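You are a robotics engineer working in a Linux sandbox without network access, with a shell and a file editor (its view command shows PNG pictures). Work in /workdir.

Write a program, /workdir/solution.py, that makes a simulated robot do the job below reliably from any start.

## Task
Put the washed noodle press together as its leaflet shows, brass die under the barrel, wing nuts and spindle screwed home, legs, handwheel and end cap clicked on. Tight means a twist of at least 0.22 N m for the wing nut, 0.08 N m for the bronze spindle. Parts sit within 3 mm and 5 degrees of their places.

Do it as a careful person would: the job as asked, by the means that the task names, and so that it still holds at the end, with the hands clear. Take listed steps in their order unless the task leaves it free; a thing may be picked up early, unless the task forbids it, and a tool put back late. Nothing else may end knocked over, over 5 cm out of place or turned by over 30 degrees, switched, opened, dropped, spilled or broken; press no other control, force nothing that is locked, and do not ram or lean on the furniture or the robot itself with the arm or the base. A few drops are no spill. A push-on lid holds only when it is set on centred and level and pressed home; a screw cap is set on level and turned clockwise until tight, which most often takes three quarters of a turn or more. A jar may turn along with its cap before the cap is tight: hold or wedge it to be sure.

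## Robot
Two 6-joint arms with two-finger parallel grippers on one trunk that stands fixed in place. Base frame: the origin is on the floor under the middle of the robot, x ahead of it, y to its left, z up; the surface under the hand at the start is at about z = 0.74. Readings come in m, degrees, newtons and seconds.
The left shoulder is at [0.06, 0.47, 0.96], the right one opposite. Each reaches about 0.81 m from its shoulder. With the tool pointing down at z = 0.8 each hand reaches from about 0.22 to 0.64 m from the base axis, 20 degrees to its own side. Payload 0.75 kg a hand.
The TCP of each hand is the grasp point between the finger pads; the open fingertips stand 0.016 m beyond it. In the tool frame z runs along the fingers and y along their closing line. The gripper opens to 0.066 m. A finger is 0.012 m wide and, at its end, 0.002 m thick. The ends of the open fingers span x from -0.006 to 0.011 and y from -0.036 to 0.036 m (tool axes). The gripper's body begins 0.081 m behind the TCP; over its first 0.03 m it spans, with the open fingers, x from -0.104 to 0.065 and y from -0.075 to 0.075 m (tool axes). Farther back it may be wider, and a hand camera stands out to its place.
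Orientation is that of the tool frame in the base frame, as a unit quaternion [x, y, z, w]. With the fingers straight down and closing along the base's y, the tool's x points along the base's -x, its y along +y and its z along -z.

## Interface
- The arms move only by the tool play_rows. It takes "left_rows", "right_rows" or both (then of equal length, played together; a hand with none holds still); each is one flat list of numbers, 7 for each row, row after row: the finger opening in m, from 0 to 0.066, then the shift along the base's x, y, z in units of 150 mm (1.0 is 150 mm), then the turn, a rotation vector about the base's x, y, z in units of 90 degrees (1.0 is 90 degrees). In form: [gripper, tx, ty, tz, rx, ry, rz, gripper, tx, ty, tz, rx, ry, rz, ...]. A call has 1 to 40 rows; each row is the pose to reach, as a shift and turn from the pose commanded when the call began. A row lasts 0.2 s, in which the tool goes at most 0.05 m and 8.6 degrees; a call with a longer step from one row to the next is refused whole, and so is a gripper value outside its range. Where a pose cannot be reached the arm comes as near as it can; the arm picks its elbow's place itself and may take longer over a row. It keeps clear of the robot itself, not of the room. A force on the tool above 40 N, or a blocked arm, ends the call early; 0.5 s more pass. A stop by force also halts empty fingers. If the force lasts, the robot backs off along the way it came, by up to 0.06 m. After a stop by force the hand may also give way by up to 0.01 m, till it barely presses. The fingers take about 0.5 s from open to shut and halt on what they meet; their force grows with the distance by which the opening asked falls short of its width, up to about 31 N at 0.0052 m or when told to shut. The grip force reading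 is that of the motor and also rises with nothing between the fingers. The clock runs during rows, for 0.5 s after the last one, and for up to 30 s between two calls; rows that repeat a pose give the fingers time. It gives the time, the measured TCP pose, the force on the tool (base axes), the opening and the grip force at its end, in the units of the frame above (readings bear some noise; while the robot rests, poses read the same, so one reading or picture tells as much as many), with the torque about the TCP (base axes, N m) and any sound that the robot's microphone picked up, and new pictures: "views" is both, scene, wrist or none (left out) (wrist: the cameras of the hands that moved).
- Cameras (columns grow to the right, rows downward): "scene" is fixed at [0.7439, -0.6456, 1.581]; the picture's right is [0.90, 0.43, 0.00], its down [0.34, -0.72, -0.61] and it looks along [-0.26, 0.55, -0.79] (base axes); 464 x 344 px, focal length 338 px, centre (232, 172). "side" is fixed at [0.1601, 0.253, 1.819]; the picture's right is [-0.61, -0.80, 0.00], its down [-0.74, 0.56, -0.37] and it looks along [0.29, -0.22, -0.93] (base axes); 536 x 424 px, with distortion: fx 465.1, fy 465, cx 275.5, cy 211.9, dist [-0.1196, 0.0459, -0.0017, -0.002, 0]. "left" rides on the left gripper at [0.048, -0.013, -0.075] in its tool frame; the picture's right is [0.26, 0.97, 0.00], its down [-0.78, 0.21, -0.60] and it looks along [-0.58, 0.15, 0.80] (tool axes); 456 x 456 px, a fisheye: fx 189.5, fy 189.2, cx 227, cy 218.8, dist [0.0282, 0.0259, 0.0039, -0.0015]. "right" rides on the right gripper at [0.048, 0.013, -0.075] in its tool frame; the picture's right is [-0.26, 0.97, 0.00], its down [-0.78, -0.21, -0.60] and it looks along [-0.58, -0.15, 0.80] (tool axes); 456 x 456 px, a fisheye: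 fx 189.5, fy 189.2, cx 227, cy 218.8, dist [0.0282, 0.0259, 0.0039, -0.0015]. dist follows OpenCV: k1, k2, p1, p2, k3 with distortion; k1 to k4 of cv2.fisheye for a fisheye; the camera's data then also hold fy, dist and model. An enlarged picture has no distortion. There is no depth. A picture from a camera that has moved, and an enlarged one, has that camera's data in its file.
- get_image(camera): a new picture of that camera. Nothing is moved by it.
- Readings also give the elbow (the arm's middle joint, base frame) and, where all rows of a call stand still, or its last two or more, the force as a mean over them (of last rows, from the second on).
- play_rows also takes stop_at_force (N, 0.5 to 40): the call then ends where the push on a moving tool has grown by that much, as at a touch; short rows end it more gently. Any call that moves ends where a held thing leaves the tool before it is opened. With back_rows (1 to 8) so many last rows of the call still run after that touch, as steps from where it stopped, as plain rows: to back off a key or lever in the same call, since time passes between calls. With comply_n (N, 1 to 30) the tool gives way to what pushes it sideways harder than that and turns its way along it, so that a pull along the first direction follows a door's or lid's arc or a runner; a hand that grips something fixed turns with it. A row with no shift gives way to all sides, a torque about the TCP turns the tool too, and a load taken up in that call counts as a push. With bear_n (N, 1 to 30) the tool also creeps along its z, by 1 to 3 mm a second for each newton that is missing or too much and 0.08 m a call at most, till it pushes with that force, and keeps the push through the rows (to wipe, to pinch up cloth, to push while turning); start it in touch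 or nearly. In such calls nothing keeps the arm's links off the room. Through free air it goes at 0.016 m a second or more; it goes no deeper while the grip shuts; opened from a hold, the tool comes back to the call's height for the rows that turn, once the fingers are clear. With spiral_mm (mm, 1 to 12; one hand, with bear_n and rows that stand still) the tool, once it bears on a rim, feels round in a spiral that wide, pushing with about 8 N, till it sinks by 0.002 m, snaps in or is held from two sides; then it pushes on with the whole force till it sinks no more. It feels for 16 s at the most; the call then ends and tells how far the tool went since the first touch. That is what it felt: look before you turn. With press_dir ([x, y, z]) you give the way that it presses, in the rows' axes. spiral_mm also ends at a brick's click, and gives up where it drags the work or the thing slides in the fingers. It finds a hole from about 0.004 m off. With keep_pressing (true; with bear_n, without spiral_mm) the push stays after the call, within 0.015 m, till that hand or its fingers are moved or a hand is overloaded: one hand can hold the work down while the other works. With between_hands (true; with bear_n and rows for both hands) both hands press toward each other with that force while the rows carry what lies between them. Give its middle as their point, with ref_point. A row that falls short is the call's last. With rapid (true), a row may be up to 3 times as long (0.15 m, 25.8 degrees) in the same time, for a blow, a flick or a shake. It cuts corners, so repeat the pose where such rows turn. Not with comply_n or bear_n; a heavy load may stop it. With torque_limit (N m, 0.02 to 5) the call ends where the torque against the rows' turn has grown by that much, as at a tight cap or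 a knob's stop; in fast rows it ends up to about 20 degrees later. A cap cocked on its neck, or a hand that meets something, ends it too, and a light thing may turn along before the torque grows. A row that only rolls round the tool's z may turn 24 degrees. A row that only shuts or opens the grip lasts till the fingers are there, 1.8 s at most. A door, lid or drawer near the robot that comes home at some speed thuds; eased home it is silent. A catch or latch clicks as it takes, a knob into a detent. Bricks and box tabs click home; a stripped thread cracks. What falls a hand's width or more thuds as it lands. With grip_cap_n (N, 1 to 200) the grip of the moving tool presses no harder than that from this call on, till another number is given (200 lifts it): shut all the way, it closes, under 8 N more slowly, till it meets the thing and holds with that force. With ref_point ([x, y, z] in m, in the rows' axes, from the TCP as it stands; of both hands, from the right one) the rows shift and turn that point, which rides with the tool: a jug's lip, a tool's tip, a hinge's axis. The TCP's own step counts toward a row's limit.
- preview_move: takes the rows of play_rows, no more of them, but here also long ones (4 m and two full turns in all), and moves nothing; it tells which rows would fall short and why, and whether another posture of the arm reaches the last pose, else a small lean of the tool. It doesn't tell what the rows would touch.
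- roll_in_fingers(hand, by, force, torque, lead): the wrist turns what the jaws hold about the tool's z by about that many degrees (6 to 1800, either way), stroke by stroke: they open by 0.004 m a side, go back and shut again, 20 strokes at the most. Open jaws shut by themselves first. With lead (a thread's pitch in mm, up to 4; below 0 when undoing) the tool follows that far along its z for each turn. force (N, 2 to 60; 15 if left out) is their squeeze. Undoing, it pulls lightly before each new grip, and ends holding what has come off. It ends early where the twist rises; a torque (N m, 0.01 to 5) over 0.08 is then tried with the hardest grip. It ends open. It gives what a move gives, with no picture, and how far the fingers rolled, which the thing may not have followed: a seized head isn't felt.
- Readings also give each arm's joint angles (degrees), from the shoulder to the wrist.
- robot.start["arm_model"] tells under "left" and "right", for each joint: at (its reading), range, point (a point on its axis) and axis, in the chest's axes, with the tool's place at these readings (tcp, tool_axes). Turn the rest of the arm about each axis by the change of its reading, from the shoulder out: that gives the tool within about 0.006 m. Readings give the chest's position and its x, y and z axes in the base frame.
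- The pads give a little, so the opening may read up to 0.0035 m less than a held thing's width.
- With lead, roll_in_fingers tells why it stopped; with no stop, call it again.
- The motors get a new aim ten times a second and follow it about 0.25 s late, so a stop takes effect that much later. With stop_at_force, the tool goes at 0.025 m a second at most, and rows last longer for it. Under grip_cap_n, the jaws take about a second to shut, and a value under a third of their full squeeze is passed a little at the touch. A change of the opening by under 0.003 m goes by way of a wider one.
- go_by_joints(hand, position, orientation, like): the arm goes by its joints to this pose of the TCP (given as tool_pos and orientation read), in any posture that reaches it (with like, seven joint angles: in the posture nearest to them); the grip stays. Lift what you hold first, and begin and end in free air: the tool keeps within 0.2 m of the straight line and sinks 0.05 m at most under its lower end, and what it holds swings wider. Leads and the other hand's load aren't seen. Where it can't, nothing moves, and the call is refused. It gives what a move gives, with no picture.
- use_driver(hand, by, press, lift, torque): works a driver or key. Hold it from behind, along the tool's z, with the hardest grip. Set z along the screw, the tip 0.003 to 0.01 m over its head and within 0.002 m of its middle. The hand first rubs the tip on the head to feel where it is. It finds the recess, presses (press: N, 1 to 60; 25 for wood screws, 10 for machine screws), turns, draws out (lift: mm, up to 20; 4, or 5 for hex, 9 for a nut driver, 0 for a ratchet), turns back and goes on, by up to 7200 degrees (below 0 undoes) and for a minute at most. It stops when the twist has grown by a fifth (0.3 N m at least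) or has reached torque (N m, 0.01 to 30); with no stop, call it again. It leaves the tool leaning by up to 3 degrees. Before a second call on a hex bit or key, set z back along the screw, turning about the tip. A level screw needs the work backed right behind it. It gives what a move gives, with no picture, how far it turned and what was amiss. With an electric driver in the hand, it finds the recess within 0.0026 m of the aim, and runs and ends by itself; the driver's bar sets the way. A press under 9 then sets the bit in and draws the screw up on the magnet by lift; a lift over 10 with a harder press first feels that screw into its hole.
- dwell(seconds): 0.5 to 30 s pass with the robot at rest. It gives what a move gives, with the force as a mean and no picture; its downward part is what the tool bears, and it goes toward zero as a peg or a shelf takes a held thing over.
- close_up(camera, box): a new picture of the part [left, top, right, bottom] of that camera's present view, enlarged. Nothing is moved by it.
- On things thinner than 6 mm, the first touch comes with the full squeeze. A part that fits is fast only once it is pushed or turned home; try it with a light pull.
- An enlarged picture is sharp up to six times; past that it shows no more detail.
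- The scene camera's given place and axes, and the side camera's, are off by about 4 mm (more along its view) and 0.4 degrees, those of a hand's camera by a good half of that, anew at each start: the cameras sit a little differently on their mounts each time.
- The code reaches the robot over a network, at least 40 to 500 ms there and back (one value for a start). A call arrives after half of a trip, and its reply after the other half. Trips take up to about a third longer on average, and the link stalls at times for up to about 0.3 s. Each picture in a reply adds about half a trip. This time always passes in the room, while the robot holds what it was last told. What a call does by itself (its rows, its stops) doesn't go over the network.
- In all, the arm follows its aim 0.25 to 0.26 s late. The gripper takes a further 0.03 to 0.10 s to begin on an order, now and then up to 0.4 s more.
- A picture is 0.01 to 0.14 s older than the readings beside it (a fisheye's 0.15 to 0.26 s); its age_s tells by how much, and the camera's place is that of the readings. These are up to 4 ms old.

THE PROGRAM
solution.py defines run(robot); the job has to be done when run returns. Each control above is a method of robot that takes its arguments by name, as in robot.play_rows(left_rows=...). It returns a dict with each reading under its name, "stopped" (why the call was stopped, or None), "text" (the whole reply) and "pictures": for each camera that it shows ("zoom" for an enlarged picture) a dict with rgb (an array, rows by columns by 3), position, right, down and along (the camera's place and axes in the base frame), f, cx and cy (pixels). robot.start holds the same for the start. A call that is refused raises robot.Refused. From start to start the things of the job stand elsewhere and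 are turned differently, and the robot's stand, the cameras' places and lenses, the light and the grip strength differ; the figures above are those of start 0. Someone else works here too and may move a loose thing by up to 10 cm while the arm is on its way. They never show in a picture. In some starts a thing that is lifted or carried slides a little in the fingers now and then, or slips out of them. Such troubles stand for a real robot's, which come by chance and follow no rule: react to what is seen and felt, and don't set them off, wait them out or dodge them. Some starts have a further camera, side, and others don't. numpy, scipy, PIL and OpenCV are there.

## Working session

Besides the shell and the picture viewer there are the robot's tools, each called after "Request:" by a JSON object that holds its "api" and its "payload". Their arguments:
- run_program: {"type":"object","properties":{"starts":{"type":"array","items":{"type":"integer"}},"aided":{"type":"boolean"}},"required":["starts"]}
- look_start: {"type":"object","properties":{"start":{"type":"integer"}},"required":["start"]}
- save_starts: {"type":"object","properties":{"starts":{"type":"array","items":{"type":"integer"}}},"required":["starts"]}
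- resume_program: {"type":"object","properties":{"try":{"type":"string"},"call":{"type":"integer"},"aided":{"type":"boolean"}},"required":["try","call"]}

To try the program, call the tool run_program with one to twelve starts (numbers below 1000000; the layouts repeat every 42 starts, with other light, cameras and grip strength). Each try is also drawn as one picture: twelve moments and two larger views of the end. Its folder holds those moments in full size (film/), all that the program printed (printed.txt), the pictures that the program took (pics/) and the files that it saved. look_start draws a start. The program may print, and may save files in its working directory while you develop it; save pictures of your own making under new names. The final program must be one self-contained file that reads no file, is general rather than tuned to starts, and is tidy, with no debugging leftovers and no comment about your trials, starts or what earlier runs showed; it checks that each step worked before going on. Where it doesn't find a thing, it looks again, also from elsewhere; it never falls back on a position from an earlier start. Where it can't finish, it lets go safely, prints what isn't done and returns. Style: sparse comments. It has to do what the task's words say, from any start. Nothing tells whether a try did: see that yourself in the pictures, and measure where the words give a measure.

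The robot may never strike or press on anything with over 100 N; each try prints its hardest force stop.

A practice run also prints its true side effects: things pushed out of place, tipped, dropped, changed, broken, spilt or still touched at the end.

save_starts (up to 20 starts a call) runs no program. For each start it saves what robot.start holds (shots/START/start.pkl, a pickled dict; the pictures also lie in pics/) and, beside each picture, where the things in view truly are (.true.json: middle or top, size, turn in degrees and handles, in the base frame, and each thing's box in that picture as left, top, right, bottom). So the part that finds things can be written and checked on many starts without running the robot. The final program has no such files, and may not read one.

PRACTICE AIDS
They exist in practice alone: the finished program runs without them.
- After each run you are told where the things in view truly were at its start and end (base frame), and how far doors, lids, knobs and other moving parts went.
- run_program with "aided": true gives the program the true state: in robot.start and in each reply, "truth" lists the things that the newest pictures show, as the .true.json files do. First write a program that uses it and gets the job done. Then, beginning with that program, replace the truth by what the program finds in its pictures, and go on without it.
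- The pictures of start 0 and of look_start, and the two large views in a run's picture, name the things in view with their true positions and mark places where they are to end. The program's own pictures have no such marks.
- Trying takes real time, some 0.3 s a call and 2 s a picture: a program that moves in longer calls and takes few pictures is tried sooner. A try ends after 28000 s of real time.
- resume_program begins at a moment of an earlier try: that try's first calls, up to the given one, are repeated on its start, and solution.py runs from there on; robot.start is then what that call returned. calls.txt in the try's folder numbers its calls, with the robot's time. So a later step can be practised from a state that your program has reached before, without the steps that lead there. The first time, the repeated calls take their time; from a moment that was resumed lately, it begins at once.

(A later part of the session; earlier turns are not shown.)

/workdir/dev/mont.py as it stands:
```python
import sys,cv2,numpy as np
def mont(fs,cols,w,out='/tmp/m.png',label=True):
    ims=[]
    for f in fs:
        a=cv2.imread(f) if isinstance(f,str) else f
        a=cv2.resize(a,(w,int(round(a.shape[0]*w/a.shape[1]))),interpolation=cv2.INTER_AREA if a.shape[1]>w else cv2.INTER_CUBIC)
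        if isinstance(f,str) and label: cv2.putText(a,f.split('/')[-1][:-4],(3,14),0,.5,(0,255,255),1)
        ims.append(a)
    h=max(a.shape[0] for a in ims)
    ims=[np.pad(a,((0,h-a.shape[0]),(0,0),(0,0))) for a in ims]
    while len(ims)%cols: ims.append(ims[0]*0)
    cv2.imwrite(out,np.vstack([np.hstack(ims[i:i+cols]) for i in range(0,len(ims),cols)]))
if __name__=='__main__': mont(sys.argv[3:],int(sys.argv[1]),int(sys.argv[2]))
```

Request:
{"api": "run_program", "payload": {"starts": [25,27,31,32,33,34,35,36,37,38,39,40]}}

```text
start 25: the program ran to its end; ended at 780 s after 424 calls; force stops 0; side effects: none; picture: runs/039_start25/film.png
truly, at the start (base frame, m): green press base middle [0.495, -0.008, 0.756], turned -90.0 degrees; white catch dish middle [0.365, 0.298, 0.754], turned 13.0 degrees; press table middle [0.589, 0.259, 0.807], turned -89.0 degrees; brass die middle [0.63, -0.066, 0.749], turned -107.0 degrees; black die middle [0.349, -0.058, 0.749], turned 71.0 degrees; white die middle [0.355, -0.129, 0.749], turned 165.0 degrees; orange seal middle [0.309, 0.07, 0.752], turned -89.0 degrees; steel barrel middle [0.381, 0.199, 0.775], turned -82.0 degrees; cream piston middle [0.436, -0.192, 0.778], turned -104.0 degrees; blue barrel lid middle [0.474, -0.274, 0.748], turned -82.0 degrees; green yoke middle [0.59, -0.238, 0.747], turned -85.0 degrees; steel leg middle [0.506, 0.34, 0.775], turned 175.0 degrees; steel leg middle [0.473, 0.182, 0.775], turned 94.0 degrees; steel leg middle [0.455, 0.253, 0.775], turned 3.0 degrees; steel leg middle [0.359, 0.003, 0.775], turned 5.0 degrees; wing nut middle [0.674, -0.299, 0.749], turned -126.0 degrees
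truly, at the end (base frame, m): green press base middle [0.495, -0.008, 0.756], turned -90.0 degrees; white catch dish middle [0.365, 0.298, 0.754], turned 13.0 degrees; press table middle [0.589, 0.259, 0.807], turned -89.0 degrees; brass die middle [0.369, 0.124, 0.749], turned -91.0 degrees; black die middle [0.349, -0.058, 0.749], turned 71.0 degrees; white die middle [0.355, -0.129, 0.749], turned 165.0 degrees; orange seal middle [0.309, 0.07, 0.752], turned -89.0 degrees; steel barrel middle [0.381, 0.199, 0.775], turned -82.0 degrees; cream piston middle [0.436, -0.192, 0.778], turned -104.0 degrees; blue barrel lid middle [0.474, -0.274, 0.748], turned -82.0 degrees; green yoke middle [0.59, -0.238, 0.747], turned -85.0 degrees; steel leg middle [0.489, 0.072, 0.792], turned -168.0 degrees; steel leg middle [0.427, 0.031, 0.771], turned 38.0 degrees; steel leg middle [0.561, -0.088, 0.792], turned -47.0 degrees; steel leg middle [0.561, 0.072, 0.792], turned -14.0 degrees; wing nut middle [0.674, -0.299, 0.749], turned -126.0 degrees
leg: the right arm was stopped (stopped in row 13 (right hand): the held thing left the tool; the commanded pose is now the measured one)
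leg: it is not where it was
leg: no hand can take it to its place
leg: no hand can take it to its place
leg: no hand can take it to its place
leg: no hand can take it to its place
leg: no hand can take it to its place
leg: no hand can take it to its place
leg: no hand can take it to its place
leg: no hand can take it to its place
leg: no hand can take it to its place
leg: no hand can take it to its place
leg: no hand can take it to its place
leg: no hand can take it to its place
leg: no hand can take it to its place
leg: no hand can take it to its place
leg: no hand can take it to its place
FAIL Setback('the leg could not be put in place') calls 424 t 780 real 829 cpu 158

start 27: the program ran to its end; ended at 3288 s after 1565 calls; force stops 0; side effects: none; picture: runs/039_start27/film.png
truly, at the start (base frame, m): green press base middle [0.471, -0.101, 0.756], turned -85.0 degrees; white catch dish middle [0.332, 0.227, 0.754], turned 175.0 degrees; press table middle [0.549, 0.134, 0.807], turned 70.0 degrees; brass die middle [0.307, -0.06, 0.749], turned -80.0 degrees; black die middle [0.31, -0.134, 0.749], turned 160.0 degrees; white die middle [0.31, -0.236, 0.749], turned -77.0 degrees; orange seal middle [0.313, 0.02, 0.752], turned -80.0 degrees; steel barrel middle [0.325, 0.106, 0.775], turned -104.0 degrees; cream piston middle [0.754, -0.376, 0.778], turned 52.0 degrees; blue barrel lid middle [0.479, -0.367, 0.748], turned 88.0 degrees; green yoke middle [0.562, -0.324, 0.747], turned -87.0 degrees; steel leg middle [0.492, 0.268, 0.775], turned -91.0 degrees; steel leg middle [0.431, 0.243, 0.775], turned -74.0 degrees; steel leg middle [0.394, 0.038, 0.775], turned -81.0 degrees; steel leg middle [0.439, 0.06, 0.775], turned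 -1.0 degrees; wing nut middle [0.433, -0.294, 0.749], turned -92.0 degrees
truly, at the end (base frame, m): green press base middle [0.471, -0.101, 0.756], turned -85.0 degrees; white catch dish middle [0.502, -0.099, 0.77], turned 5.0 degrees; press table middle [0.501, -0.099, 0.883], turned 94.0 degrees; brass die middle [0.5, -0.1, 0.833], turned 59.0 degrees; black die middle [0.414, -0.067, 0.765], turned -145.0 degrees; white die middle [0.42, -0.145, 0.765], turned 54.0 degrees; orange seal middle [0.501, -0.099, 0.826], turned -87.0 degrees; steel barrel middle [0.501, -0.099, 0.864], turned 120.0 degrees; cream piston middle [0.502, -0.099, 0.88], turned 52.0 degrees; blue barrel lid middle [0.501, -0.099, 0.901], turned 176.0 degrees; green yoke middle [0.501, -0.099, 0.931], turned -86.0 degrees; steel leg middle [0.471, -0.181, 0.792], turned -78.0 degrees; steel leg middle [0.543, -0.176, 0.792], turned -118.0 degrees; steel leg middle [0.53, -0.016, 0.792], turned -66.0 degrees; steel leg middle [0.459, -0.022, 0.792], turned -36.0 degrees; wing nut middle [0.497, -0.041, 0.947], turned 24.0 degrees
dish: it did not go in
table: no hand can take it to its place
table: no hand can take it to its place
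ok calls 1565 t 3288 real 3719 cpu 703

start 31: the program ran to its end; ended at 2610 s after 1264 calls; force stops 0; side effects: none; picture: runs/039_start31/film.png
truly, at the start (base frame, m): green press base middle [0.51, 0.109, 0.756], turned -93.0 degrees; white catch dish middle [0.344, 0.395, 0.754], turned 60.0 degrees; press table middle [0.558, 0.334, 0.807], turned -93.0 degrees; brass die middle [0.323, 0.045, 0.749], turned 92.0 degrees; black die middle [0.345, -0.141, 0.749], turned 8.0 degrees; white die middle [0.542, -0.08, 0.749], turned 1.0 degrees; orange seal middle [0.309, 0.129, 0.752], turned -108.0 degrees; steel barrel middle [0.348, 0.287, 0.775], turned -91.0 degrees; cream piston middle [0.464, -0.069, 0.778], turned -84.0 degrees; blue barrel lid middle [0.361, -0.061, 0.748], turned 76.0 degrees; green yoke middle [0.615, -0.112, 0.747], turned -83.0 degrees; steel leg middle [0.673, 0.358, 0.775], turned 134.0 degrees; steel leg middle [0.475, 0.308, 0.775], turned 13.0 degrees; steel leg middle [0.411, 0.309, 0.775], turned 106.0 degrees; steel leg middle [0.386, 0.211, 0.775], turned 95.0 degrees; wing nut middle [0.291, -0.304, 0.749], turned -165.0 degrees
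truly, at the end (base frame, m): green press base middle [0.51, 0.109, 0.756], turned -93.0 degrees; white catch dish middle [0.541, 0.107, 0.771], turned -73.0 degrees; press table middle [0.54, 0.107, 0.883], turned -94.0 degrees; brass die middle [0.541, 0.106, 0.833], turned -129.0 degrees; black die middle [0.458, 0.151, 0.765], turned 114.0 degrees; white die middle [0.454, 0.072, 0.765], turned 28.0 degrees; orange seal middle [0.54, 0.106, 0.826], turned 52.0 degrees; steel barrel middle [0.54, 0.107, 0.864], turned 159.0 degrees; cream piston middle [0.541, 0.107, 0.88], turned -25.0 degrees; blue barrel lid middle [0.541, 0.107, 0.901], turned 74.0 degrees; green yoke middle [0.541, 0.107, 0.931], turned 87.0 degrees; steel leg middle [0.5, 0.029, 0.792], turned 91.0 degrees; steel leg middle [0.58, 0.185, 0.792], turned -55.0 degrees; steel leg middle [0.509, 0.189, 0.792], turned 83.0 degrees; steel leg middle [0.572, 0.025, 0.792], turned 1.0 degrees; wing nut middle [0.544, 0.165, 0.947], turned 127.0 degrees
ok calls 1264 t 2610 real 2785 cpu 256

start 32: the program ran to its end; ended at 792 s after 523 calls; force stops 0; side effects: none; picture: runs/039_start32/film.png
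truly, at the start (base frame, m): green press base middle [0.453, -0.039, 0.756], turned 18.0 degrees; white catch dish middle [0.296, 0.277, 0.754], turned -89.0 degrees; press table middle [0.499, 0.216, 0.807], turned -90.0 degrees; brass die middle [0.234, -0.018, 0.749], turned -91.0 degrees; black die middle [0.474, -0.211, 0.749], turned -97.0 degrees; white die middle [0.287, -0.155, 0.749], turned -173.0 degrees; orange seal middle [0.266, 0.061, 0.752], turned -93.0 degrees; steel barrel middle [0.322, 0.139, 0.775], turned -89.0 degrees; cream piston middle [0.41, -0.22, 0.778], turned -90.0 degrees; blue barrel lid middle [0.462, -0.302, 0.748], turned -92.0 degrees; green yoke middle [0.545, -0.27, 0.747], turned -89.0 degrees; steel leg middle [0.399, 0.3, 0.775], turned -40.0 degrees; steel leg middle [0.366, 0.238, 0.775], turned -96.0 degrees; steel leg middle [0.421, 0.163, 0.775], turned -93.0 degrees; steel leg middle [0.392, 0.105, 0.775], turned -75.0 degrees; wing nut middle [0.271, -0.358, 0.749], turned 119.0 degrees
truly, at the end (base frame, m): green press base middle [0.453, -0.039, 0.756], turned 18.0 degrees; white catch dish middle [0.444, -0.011, 0.77], turned -2.0 degrees; press table middle [0.443, -0.01, 0.883], turned -162.0 degrees; brass die middle [0.234, -0.018, 0.749], turned -91.0 degrees; black die middle [0.474, -0.211, 0.749], turned -97.0 degrees; white die middle [0.287, -0.155, 0.749], turned -173.0 degrees; orange seal middle [0.266, 0.061, 0.752], turned -93.0 degrees; steel barrel middle [0.322, 0.139, 0.775], turned -89.0 degrees; cream piston middle [0.41, -0.22, 0.778], turned -90.0 degrees; blue barrel lid middle [0.462, -0.302, 0.748], turned -92.0 degrees; green yoke middle [0.545, -0.27, 0.747], turned -89.0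 degrees; steel leg middle [0.379, -0.069, 0.792], turned 22.0 degrees; steel leg middle [0.357, -0.001, 0.792], turned -89.0 degrees; steel leg middle [0.509, 0.049, 0.792], turned -64.0 degrees; steel leg middle [0.531, -0.019, 0.792], turned -84.0 degrees; wing nut middle [0.271, -0.358, 0.749], turned 119.0 degrees
seal: it is not to be found
seal: it is not to be found
seal: it is not to be found
seal: it is not to be found
FAIL Setback('the seal could not be put in place') calls 523 t 792 real 820 cpu 112

start 33: the program ran to its end; ended at 2631 s after 1284 calls; force stops 0; side effects: none; picture: runs/039_start33/film.png
truly, at the start (base frame, m): green press base middle [0.467, -0.005, 0.756], turned -89.0 degrees; white catch dish middle [0.341, 0.31, 0.754], turned -162.0 degrees; press table middle [0.577, 0.27, 0.807], turned -100.0 degrees; brass die middle [0.307, 0.035, 0.749], turned 78.0 degrees; black die middle [0.318, -0.042, 0.749], turned 145.0 degrees; white die middle [0.325, -0.236, 0.749], turned 74.0 degrees; orange seal middle [0.308, 0.129, 0.752], turned -100.0 degrees; steel barrel middle [0.611, -0.033, 0.775], turned 98.0 degrees; cream piston middle [0.421, -0.208, 0.778], turned 38.0 degrees; blue barrel lid middle [0.52, -0.171, 0.748], turned -65.0 degrees; green yoke middle [0.614, -0.216, 0.747], turned -81.0 degrees; steel leg middle [0.476, 0.338, 0.775], turned -172.0 degrees; steel leg middle [0.437, 0.277, 0.775], turned 99.0 degrees; steel leg middle [0.377, 0.18, 0.775], turned -64.0 degrees; steel leg middle [0.466, 0.147, 0.775], turned -1.0 degrees; wing nut middle [0.6, -0.105, 0.749], turned -163.0 degrees
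truly, at the end (base frame, m): green press base middle [0.468, -0.005, 0.756], turned -89.0 degrees; white catch dish middle [0.499, -0.004, 0.77], turned 76.0 degrees; press table middle [0.497, -0.004, 0.883], turned -90.0 degrees; brass die middle [0.498, -0.004, 0.833], turned -39.0 degrees; black die middle [0.412, 0.035, 0.765], turned 34.0 degrees; white die middle [0.413, -0.046, 0.765], turned -155.0 degrees; orange seal middle [0.498, -0.004, 0.826], turned 163.0 degrees; steel barrel middle [0.498, -0.004, 0.864], turned -142.0 degrees; cream piston middle [0.499, -0.003, 0.88], turned -74.0 degrees; blue barrel lid middle [0.498, -0.003, 0.901], turned -86.0 degrees; green yoke middle [0.498, -0.005, 0.931], turned -90.0 degrees; steel leg middle [0.461, 0.075, 0.792], turned 159.0 degrees; steel leg middle [0.462, -0.085, 0.792], turned 159.0 degrees; steel leg middle [0.534, -0.084, 0.792], turned -44.0 degrees; steel leg middle [0.533, 0.076, 0.792], turned -30.0 degrees; wing nut middle [0.497, 0.054, 0.947], turned -62.0 degrees
barrel: it did not go in
wing nut: it did not go in
black die: it is not where it was
ok calls 1284 t 2630 real 2733 cpu 194

start 34: the program ran to its end; ended at 2139 s after 1201 calls; force stops 0; side effects: none; picture: runs/039_start34/film.png
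truly, at the start (base frame, m): green press base middle [0.503, 0.036, 0.756], turned -162.0 degrees; white catch dish middle [0.347, 0.339, 0.754], turned -92.0 degrees; press table middle [0.571, 0.283, 0.807], turned -93.0 degrees; brass die middle [0.303, 0.09, 0.749], turned -95.0 degrees; black die middle [0.328, 0.001, 0.749], turned -110.0 degrees; white die middle [0.33, -0.09, 0.749], turned -98.0 degrees; orange seal middle [0.325, 0.162, 0.752], turned -90.0 degrees; steel barrel middle [0.331, 0.241, 0.775], turned -100.0 degrees; cream piston middle [0.471, -0.143, 0.778], turned 105.0 degrees; blue barrel lid middle [0.585, -0.151, 0.748], turned 45.0 degrees; green yoke middle [0.695, -0.238, 0.747], turned 70.0 degrees; steel leg middle [0.358, 0.416, 0.775], turned 156.0 degrees; steel leg middle [0.43, 0.361, 0.775], turned -35.0 degrees; steel leg middle [0.478, 0.304, 0.775], turned -64.0 degrees; steel leg middle [0.435, 0.182, 0.775], turned -73.0 degrees; wing nut middle [0.293, -0.309, 0.749], turned -41.0 degrees
truly, at the end (base frame, m): green press base middle [0.503, 0.036, 0.756], turned -162.0 degrees; white catch dish middle [0.513, 0.006, 0.77], turned -12.0 degrees; press table middle [0.513, 0.007, 0.883], turned -162.0 degrees; brass die middle [0.513, 0.007, 0.833], turned -15.0 degrees; black die middle [0.523, 0.101, 0.765], turned -145.0 degrees; white die middle [0.449, 0.075, 0.765], turned -139.0 degrees; orange seal middle [0.513, 0.007, 0.826], turned 147.0 degrees; steel barrel middle [0.513, 0.008, 0.864], turned -173.0 degrees; cream piston middle [0.513, 0.007, 0.88], turned 12.0 degrees; blue barrel lid middle [0.513, 0.007, 0.901], turned 3.0 degrees; green yoke middle [0.512, 0.006, 0.931], turned 18.0 degrees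; steel leg middle [0.448, -0.052, 0.792], turned 4.0 degrees; steel leg middle [0.425, 0.016, 0.792], turned -135.0 degrees; steel leg middle [0.577, 0.067, 0.792], turned -175.0 degrees; steel leg middle [0.6, -0.002, 0.792], turned -164.0 degrees; wing nut middle [0.457, -0.011, 0.947], turned -162.0 degrees
ok calls 1201 t 2139 real 2428 cpu 217

start 35: the program ran to its end; ended at 2022 s after 1135 calls; force stops 0; side effects: none; picture: runs/039_start35/film.png
truly, at the start (base frame, m): green press base middle [0.477, -0.01, 0.756], turned -92.0 degrees; white catch dish middle [0.395, 0.335, 0.754], turned -92.0 degrees; press table middle [0.562, 0.247, 0.807], turned -82.0 degrees; brass die middle [0.293, 0.015, 0.749], turned -106.0 degrees; black die middle [0.32, -0.052, 0.749], turned -93.0 degrees; white die middle [0.305, -0.266, 0.749], turned -115.0 degrees; orange seal middle [0.332, 0.102, 0.752], turned -104.0 degrees; steel barrel middle [0.368, 0.198, 0.775], turned -91.0 degrees; cream piston middle [0.432, -0.188, 0.778], turned -10.0 degrees; blue barrel lid middle [0.515, -0.182, 0.748], turned -77.0 degrees; green yoke middle [0.617, -0.162, 0.747], turned -102.0 degrees; steel leg middle [0.311, 0.365, 0.775], turned -113.0 degrees; steel leg middle [0.47, 0.263, 0.775], turned -93.0 degrees; steel leg middle [0.467, 0.219, 0.775], turned -89.0 degrees; steel leg middle [0.44, 0.135, 0.775], turned 14.0 degrees; wing nut middle [0.468, -0.309, 0.749], turned 128.0 degrees
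truly, at the end (base frame, m): green press base middle [0.477, -0.01, 0.756], turned -92.0 degrees; white catch dish middle [0.508, -0.011, 0.771], turned 115.0 degrees; press table middle [0.507, -0.011, 0.883], turned -92.0 degrees; brass die middle [0.507, -0.01, 0.833], turned 123.0 degrees; black die middle [0.424, 0.032, 0.765], turned -65.0 degrees; white die middle [0.421, -0.048, 0.765], turned 13.0 degrees; orange seal middle [0.507, -0.011, 0.826], turned 151.0 degrees; steel barrel middle [0.507, -0.01, 0.864], turned -13.0 degrees; cream piston middle [0.508, -0.01, 0.88], turned 56.0 degrees; blue barrel lid middle [0.508, -0.01, 0.901], turned -99.0 degrees; green yoke middle [0.507, -0.011, 0.931], turned -92.0 degrees; steel leg middle [0.468, -0.09, 0.792], turned 115.0 degrees; steel leg middle [0.473, 0.07, 0.792], turned -95.0 degrees; steel leg middle [0.54, -0.092, 0.792], turned -90.0 degrees; steel leg middle [0.545, 0.068, 0.792], turned 52.0 degrees; wing nut middle [0.509, 0.047, 0.947], turned 172.0 degrees
ok calls 1135 t 2022 real 2266 cpu 170

start 36: the program ran to its end; ended at 2140 s after 1207 calls; force stops 0; side effects: none; picture: runs/039_start36/film.png
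truly, at the start (base frame, m): green press base middle [0.524, -0.01, 0.756], turned -98.0 degrees; white catch dish middle [0.355, 0.308, 0.754], turned -85.0 degrees; press table middle [0.579, 0.253, 0.807], turned -86.0 degrees; brass die middle [0.358, -0.013, 0.749], turned 95.0 degrees; black die middle [0.325, -0.087, 0.749], turned 177.0 degrees; white die middle [0.388, -0.172, 0.749], turned -54.0 degrees; orange seal middle [0.337, 0.088, 0.752], turned -114.0 degrees; steel barrel middle [0.319, 0.199, 0.775], turned -80.0 degrees; cream piston middle [0.506, -0.172, 0.778], turned -84.0 degrees; blue barrel lid middle [0.631, -0.361, 0.748], turned -83.0 degrees; green yoke middle [0.591, -0.224, 0.747], turned -90.0 degrees; steel leg middle [0.451, 0.335, 0.775], turned -77.0 degrees; steel leg middle [0.486, 0.252, 0.775], turned -98.0 degrees; steel leg middle [0.444, 0.26, 0.775], turned -80.0 degrees; steel leg middle [0.442, 0.154, 0.775], turned -96.0 degrees; wing nut middle [0.296, -0.222, 0.749], turned 18.0 degrees
truly, at the end (base frame, m): green press base middle [0.524, -0.01, 0.756], turned -98.0 degrees; white catch dish middle [0.555, -0.014, 0.77], turned 118.0 degrees; press table middle [0.554, -0.015, 0.883], turned -98.0 degrees; brass die middle [0.554, -0.015, 0.833], turned -154.0 degrees; black die middle [0.476, 0.037, 0.765], turned -90.0 degrees; white die middle [0.465, -0.041, 0.765], turned -172.0 degrees; orange seal middle [0.554, -0.015, 0.826], turned 26.0 degrees; steel barrel middle [0.554, -0.015, 0.864], turned 71.0 degrees; cream piston middle [0.555, -0.015, 0.88], turned -173.0 degrees; blue barrel lid middle [0.555, -0.015, 0.901], turned 27.0 degrees; green yoke middle [0.554, -0.015, 0.931], turned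 -99.0 degrees; steel leg middle [0.507, -0.088, 0.792], turned 155.0 degrees; steel leg middle [0.578, -0.099, 0.792], turned -157.0 degrees; steel leg middle [0.53, 0.07, 0.792], turned -28.0 degrees; steel leg middle [0.601, 0.06, 0.792], turned -175.0 degrees; wing nut middle [0.562, 0.043, 0.947], turned -175.0 degrees
ok calls 1207 t 2140 real 2443 cpu 182

start 37: the program ran to its end; ended at 2058 s after 1228 calls; force stops 0; side effects: none; picture: runs/039_start37/film.png
truly, at the start (base frame, m): green press base middle [0.517, -0.01, 0.756], turned -98.0 degrees; white catch dish middle [0.346, 0.302, 0.754], turned -76.0 degrees; press table middle [0.566, 0.276, 0.807], turned 91.0 degrees; brass die middle [0.336, -0.028, 0.749], turned -128.0 degrees; black die middle [0.328, -0.251, 0.749], turned -11.0 degrees; white die middle [0.446, -0.183, 0.749], turned 144.0 degrees; orange seal middle [0.325, 0.12, 0.752], turned -90.0 degrees; steel barrel middle [0.358, 0.198, 0.775], turned -84.0 degrees; cream piston middle [0.622, -0.376, 0.778], turned 55.0 degrees; blue barrel lid middle [0.721, -0.291, 0.748], turned -121.0 degrees; green yoke middle [0.592, -0.237, 0.747], turned -91.0 degrees; steel leg middle [0.447, 0.268, 0.775], turned 94.0 degrees; steel leg middle [0.459, 0.322, 0.775], turned 170.0 degrees; steel leg middle [0.386, 0.103, 0.775], turned -180.0 degrees; steel leg middle [0.478, 0.138, 0.775], turned -91.0 degrees; wing nut middle [0.508, -0.28, 0.749], turned -176.0 degrees
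truly, at the end (base frame, m): green press base middle [0.516, -0.01, 0.756], turned -98.0 degrees; white catch dish middle [0.547, -0.014, 0.77], turned 96.0 degrees; press table middle [0.547, -0.013, 0.883], turned 82.0 degrees; brass die middle [0.547, -0.013, 0.833], turned -16.0 degrees; black die middle [0.468, 0.038, 0.765], turned -139.0 degrees; white die middle [0.457, -0.041, 0.765], turned 26.0 degrees; orange seal middle [0.547, -0.013, 0.826], turned -157.0 degrees; steel barrel middle [0.547, -0.013, 0.864], turned 58.0 degrees; cream piston middle [0.548, -0.012, 0.88], turned -3.0 degrees; blue barrel lid middle [0.548, -0.012, 0.901], turned -86.0 degrees; green yoke middle [0.546, -0.012, 0.931], turned -98.0 degrees; steel leg middle [0.521, 0.07, 0.792], turned 146.0 degrees; steel leg middle [0.499, -0.088, 0.792], turned 43.0 degrees; steel leg middle [0.571, -0.098, 0.792], turned -177.0 degrees; steel leg middle [0.593, 0.061, 0.792], turned -168.0 degrees; wing nut middle [0.539, -0.071, 0.947], turned -139.0 degrees
ok calls 1228 t 2058 real 2303 cpu 157

start 38: the program ran to its end; ended at 2189 s after 1259 calls; force stops 0; side effects: none; picture: runs/039_start38/film.png
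truly, at the start (base frame, m): green press base middle [0.553, 0.103, 0.756], turned 88.0 degrees; white catch dish middle [0.331, 0.431, 0.754], turned -95.0 degrees; press table middle [0.528, 0.324, 0.807], turned -91.0 degrees; brass die middle [0.302, 0.068, 0.749], turned 173.0 degrees; black die middle [0.399, -0.011, 0.749], turned -102.0 degrees; white die middle [0.296, 0.004, 0.749], turned -87.0 degrees; orange seal middle [0.31, 0.169, 0.752], turned -72.0 degrees; steel barrel middle [0.312, 0.299, 0.775], turned -87.0 degrees; cream piston middle [0.312, -0.246, 0.778], turned 168.0 degrees; blue barrel lid middle [0.428, -0.165, 0.748], turned -11.0 degrees; green yoke middle [0.646, -0.096, 0.747], turned -92.0 degrees; steel leg middle [0.436, 0.445, 0.775], turned 112.0 degrees; steel leg middle [0.428, 0.397, 0.775], turned -90.0 degrees; steel leg middle [0.411, 0.202, 0.775], turned -150.0 degrees; steel leg middle [0.389, 0.284, 0.775], turned -70.0 degrees; wing nut middle [0.418, -0.076, 0.749], turned -102.0 degrees
truly, at the end (base frame, m): green press base middle [0.553, 0.103, 0.756], turned 88.0 degrees; white catch dish middle [0.524, 0.104, 0.77], turned 150.0 degrees; press table middle [0.523, 0.104, 0.883], turned -92.0 degrees; brass die middle [0.523, 0.104, 0.833], turned -39.0 degrees; black die middle [0.607, 0.061, 0.765], turned -124.0 degrees; white die middle [0.61, 0.141, 0.765], turned -34.0 degrees; orange seal middle [0.523, 0.104, 0.826], turned -74.0 degrees; steel barrel middle [0.523, 0.104, 0.864], turned 170.0 degrees; cream piston middle [0.523, 0.104, 0.88], turned -135.0 degrees; blue barrel lid middle [0.523, 0.105, 0.901], turned 6.0 degrees; green yoke middle [0.523, 0.104, 0.931], turned 88.0 degrees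; steel leg middle [0.489, 0.185, 0.792], turned 110.0 degrees; steel leg middle [0.485, 0.025, 0.792], turned 169.0 degrees; steel leg middle [0.557, 0.023, 0.792], turned 118.0 degrees; steel leg middle [0.561, 0.183, 0.792], turned -111.0 degrees; wing nut middle [0.525, 0.162, 0.947], turned -70.0 degrees
The press will bar the way to the ring of the black die, so that die goes in first.
The press will bar the way to the ring of the white die, so that die goes in first.
white die: it is not where it was
ok calls 1259 t 2189 real 2491 cpu 215

start 39: the program ran to its end; ended at 3275 s after 1961 calls; force stops 0; side effects: none; picture: runs/039_start39/film.png
truly, at the start (base frame, m): green press base middle [0.51, -0.011, 0.756], turned -90.0 degrees; white catch dish middle [0.346, 0.31, 0.754], turned -101.0 degrees; press table middle [0.549, 0.273, 0.807], turned -101.0 degrees; brass die middle [0.352, 0.038, 0.749], turned 115.0 degrees; black die middle [0.351, -0.068, 0.749], turned -127.0 degrees; white die middle [0.315, -0.261, 0.749], turned -112.0 degrees; orange seal middle [0.325, 0.112, 0.752], turned -90.0 degrees; steel barrel middle [0.324, 0.195, 0.775], turned -68.0 degrees; cream piston middle [0.419, -0.19, 0.778], turned 108.0 degrees; blue barrel lid middle [0.532, -0.216, 0.748], turned -92.0 degrees; green yoke middle [0.623, -0.215, 0.747], turned -81.0 degrees; steel leg middle [0.45, 0.357, 0.775], turned 132.0 degrees; steel leg middle [0.441, 0.274, 0.775], turned -75.0 degrees; steel leg middle [0.393, 0.2, 0.775], turned -117.0 degrees; steel leg middle [0.441, 0.2, 0.775], turned -117.0 degrees; wing nut middle [0.299, -0.19, 0.749], turned -15.0 degrees
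truly, at the end (base frame, m): green press base middle [0.51, -0.011, 0.756], turned -90.0 degrees; white catch dish middle [0.541, -0.011, 0.771], turned 95.0 degrees; press table middle [0.54, -0.011, 0.883], turned -90.0 degrees; brass die middle [0.539, -0.012, 0.833], turned 103.0 degrees; black die middle [0.351, -0.068, 0.749], turned -127.0 degrees; white die middle [0.315, -0.261, 0.749], turned -112.0 degrees; orange seal middle [0.54, -0.012, 0.826], turned 169.0 degrees; steel barrel middle [0.54, -0.012, 0.864], turned 163.0 degrees; cream piston middle [0.541, -0.011, 0.88], turned 176.0 degrees; blue barrel lid middle [0.54, -0.011, 0.901], turned -115.0 degrees; green yoke middle [0.54, -0.012, 0.931], turned -91.0 degrees; steel leg middle [0.504, -0.09, 0.792], turned -7.0 degrees; steel leg middle [0.577, 0.069, 0.792], turned -177.0 degrees; steel leg middle [0.505, 0.07, 0.792], turned -168.0 degrees; steel leg middle [0.576, -0.091, 0.792], turned -128.0 degrees; wing nut middle [0.54, 0.047, 0.947], turned 171.0 degrees
wing nut: it is not to be seen on its thread
wing nut: it is not to be seen on its thread
wing nut: it is not to be seen on its thread
wing nut: it is not to be seen on its thread
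wing nut: it is not to be seen on its thread
wing nut: it is not to be seen on its thread
wing nut: it is not to be seen on its thread
wing nut: it is not to be seen on its thread
wing nut: it is not to be seen on its thread
wing nut: it is not to be seen on its thread
wing nut: it is not to be seen on its thread
wing nut: it is not to be seen on its thread
wing nut: it does not get tight
wing nut: it is not where it was
wing nut: it is not where it was
wing nut: it is not where it was
FAIL Setback('the wing nut could not be put in place') calls 1961 t 3275 real 3300 cpu 356

start 40: the program ran to its end; ended at 1238 s after 686 calls; force stops 1, the hardest at 40 N; side effects: none; picture: runs/039_start40/film.png
truly, at the start (base frame, m): green press base middle [0.541, -0.008, 0.756], turned -89.0 degrees; white catch dish middle [0.318, 0.316, 0.754], turned -79.0 degrees; press table middle [0.657, 0.3, 0.807], turned -3.0 degrees; brass die middle [0.362, -0.028, 0.749], turned -72.0 degrees; black die middle [0.364, -0.097, 0.749], turned 177.0 degrees; white die middle [0.401, -0.21, 0.749], turned 131.0 degrees; orange seal middle [0.394, 0.132, 0.752], turned -57.0 degrees; steel barrel middle [0.511, 0.211, 0.775], turned -10.0 degrees; cream piston middle [0.478, -0.212, 0.778], turned -91.0 degrees; blue barrel lid middle [0.605, -0.17, 0.748], turned 9.0 degrees; green yoke middle [0.673, -0.279, 0.747], turned 173.0 degrees; steel leg middle [0.524, 0.353, 0.775], turned -66.0 degrees; steel leg middle [0.463, 0.3, 0.775], turned -127.0 degrees; steel leg middle [0.369, 0.217, 0.775], turned -82.0 degrees; steel leg middle [0.544, 0.127, 0.775], turned -92.0 degrees; wing nut middle [0.313, -0.247, 0.749], turned -78.0 degrees
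truly, at the end (base frame, m): green press base middle [0.541, -0.008, 0.756], turned -89.0 degrees; white catch dish middle [0.572, -0.007, 0.77], turned 139.0 degrees; press table middle [0.572, -0.007, 0.883], turned -89.0 degrees; brass die middle [0.572, -0.007, 0.833], turned 178.0 degrees; black die middle [0.364, -0.097, 0.749], turned 177.0 degrees; white die middle [0.401, -0.21, 0.749], turned 131.0 degrees; orange seal middle [0.572, -0.007, 0.826], turned -123.0 degrees; steel barrel middle [0.415, 0.127, 0.775], turned -28.0 degrees; cream piston middle [0.478, -0.212, 0.778], turned -91.0 degrees; blue barrel lid middle [0.605, -0.17, 0.748], turned 9.0 degrees; green yoke middle [0.673, -0.279, 0.747], turned 173.0 degrees; steel leg middle [0.534, 0.072, 0.792], turned -45.0 degrees; steel leg middle [0.609, -0.087, 0.792], turned -136.0 degrees; steel leg middle [0.537, -0.088, 0.792], turned -129.0 degrees; steel leg middle [0.606, 0.073, 0.792], turned -142.0 degrees; wing nut middle [0.313, -0.247, 0.749], turned -78.0 degrees
leg: the left arm was stopped (stopped in row 8 (left hand): the force on the tool passed its limit at 40 N (the readings are from after the stop); the commanded pose is now the measured one)
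seal: it is not where it was
barrel: it is not where it was
barrel: it is not to be found
barrel: it is not to be found
barrel: it is not to be found
FAIL Setback('the barrel could not be put in place') calls 686 t 1238 real 1234 cpu 166
```

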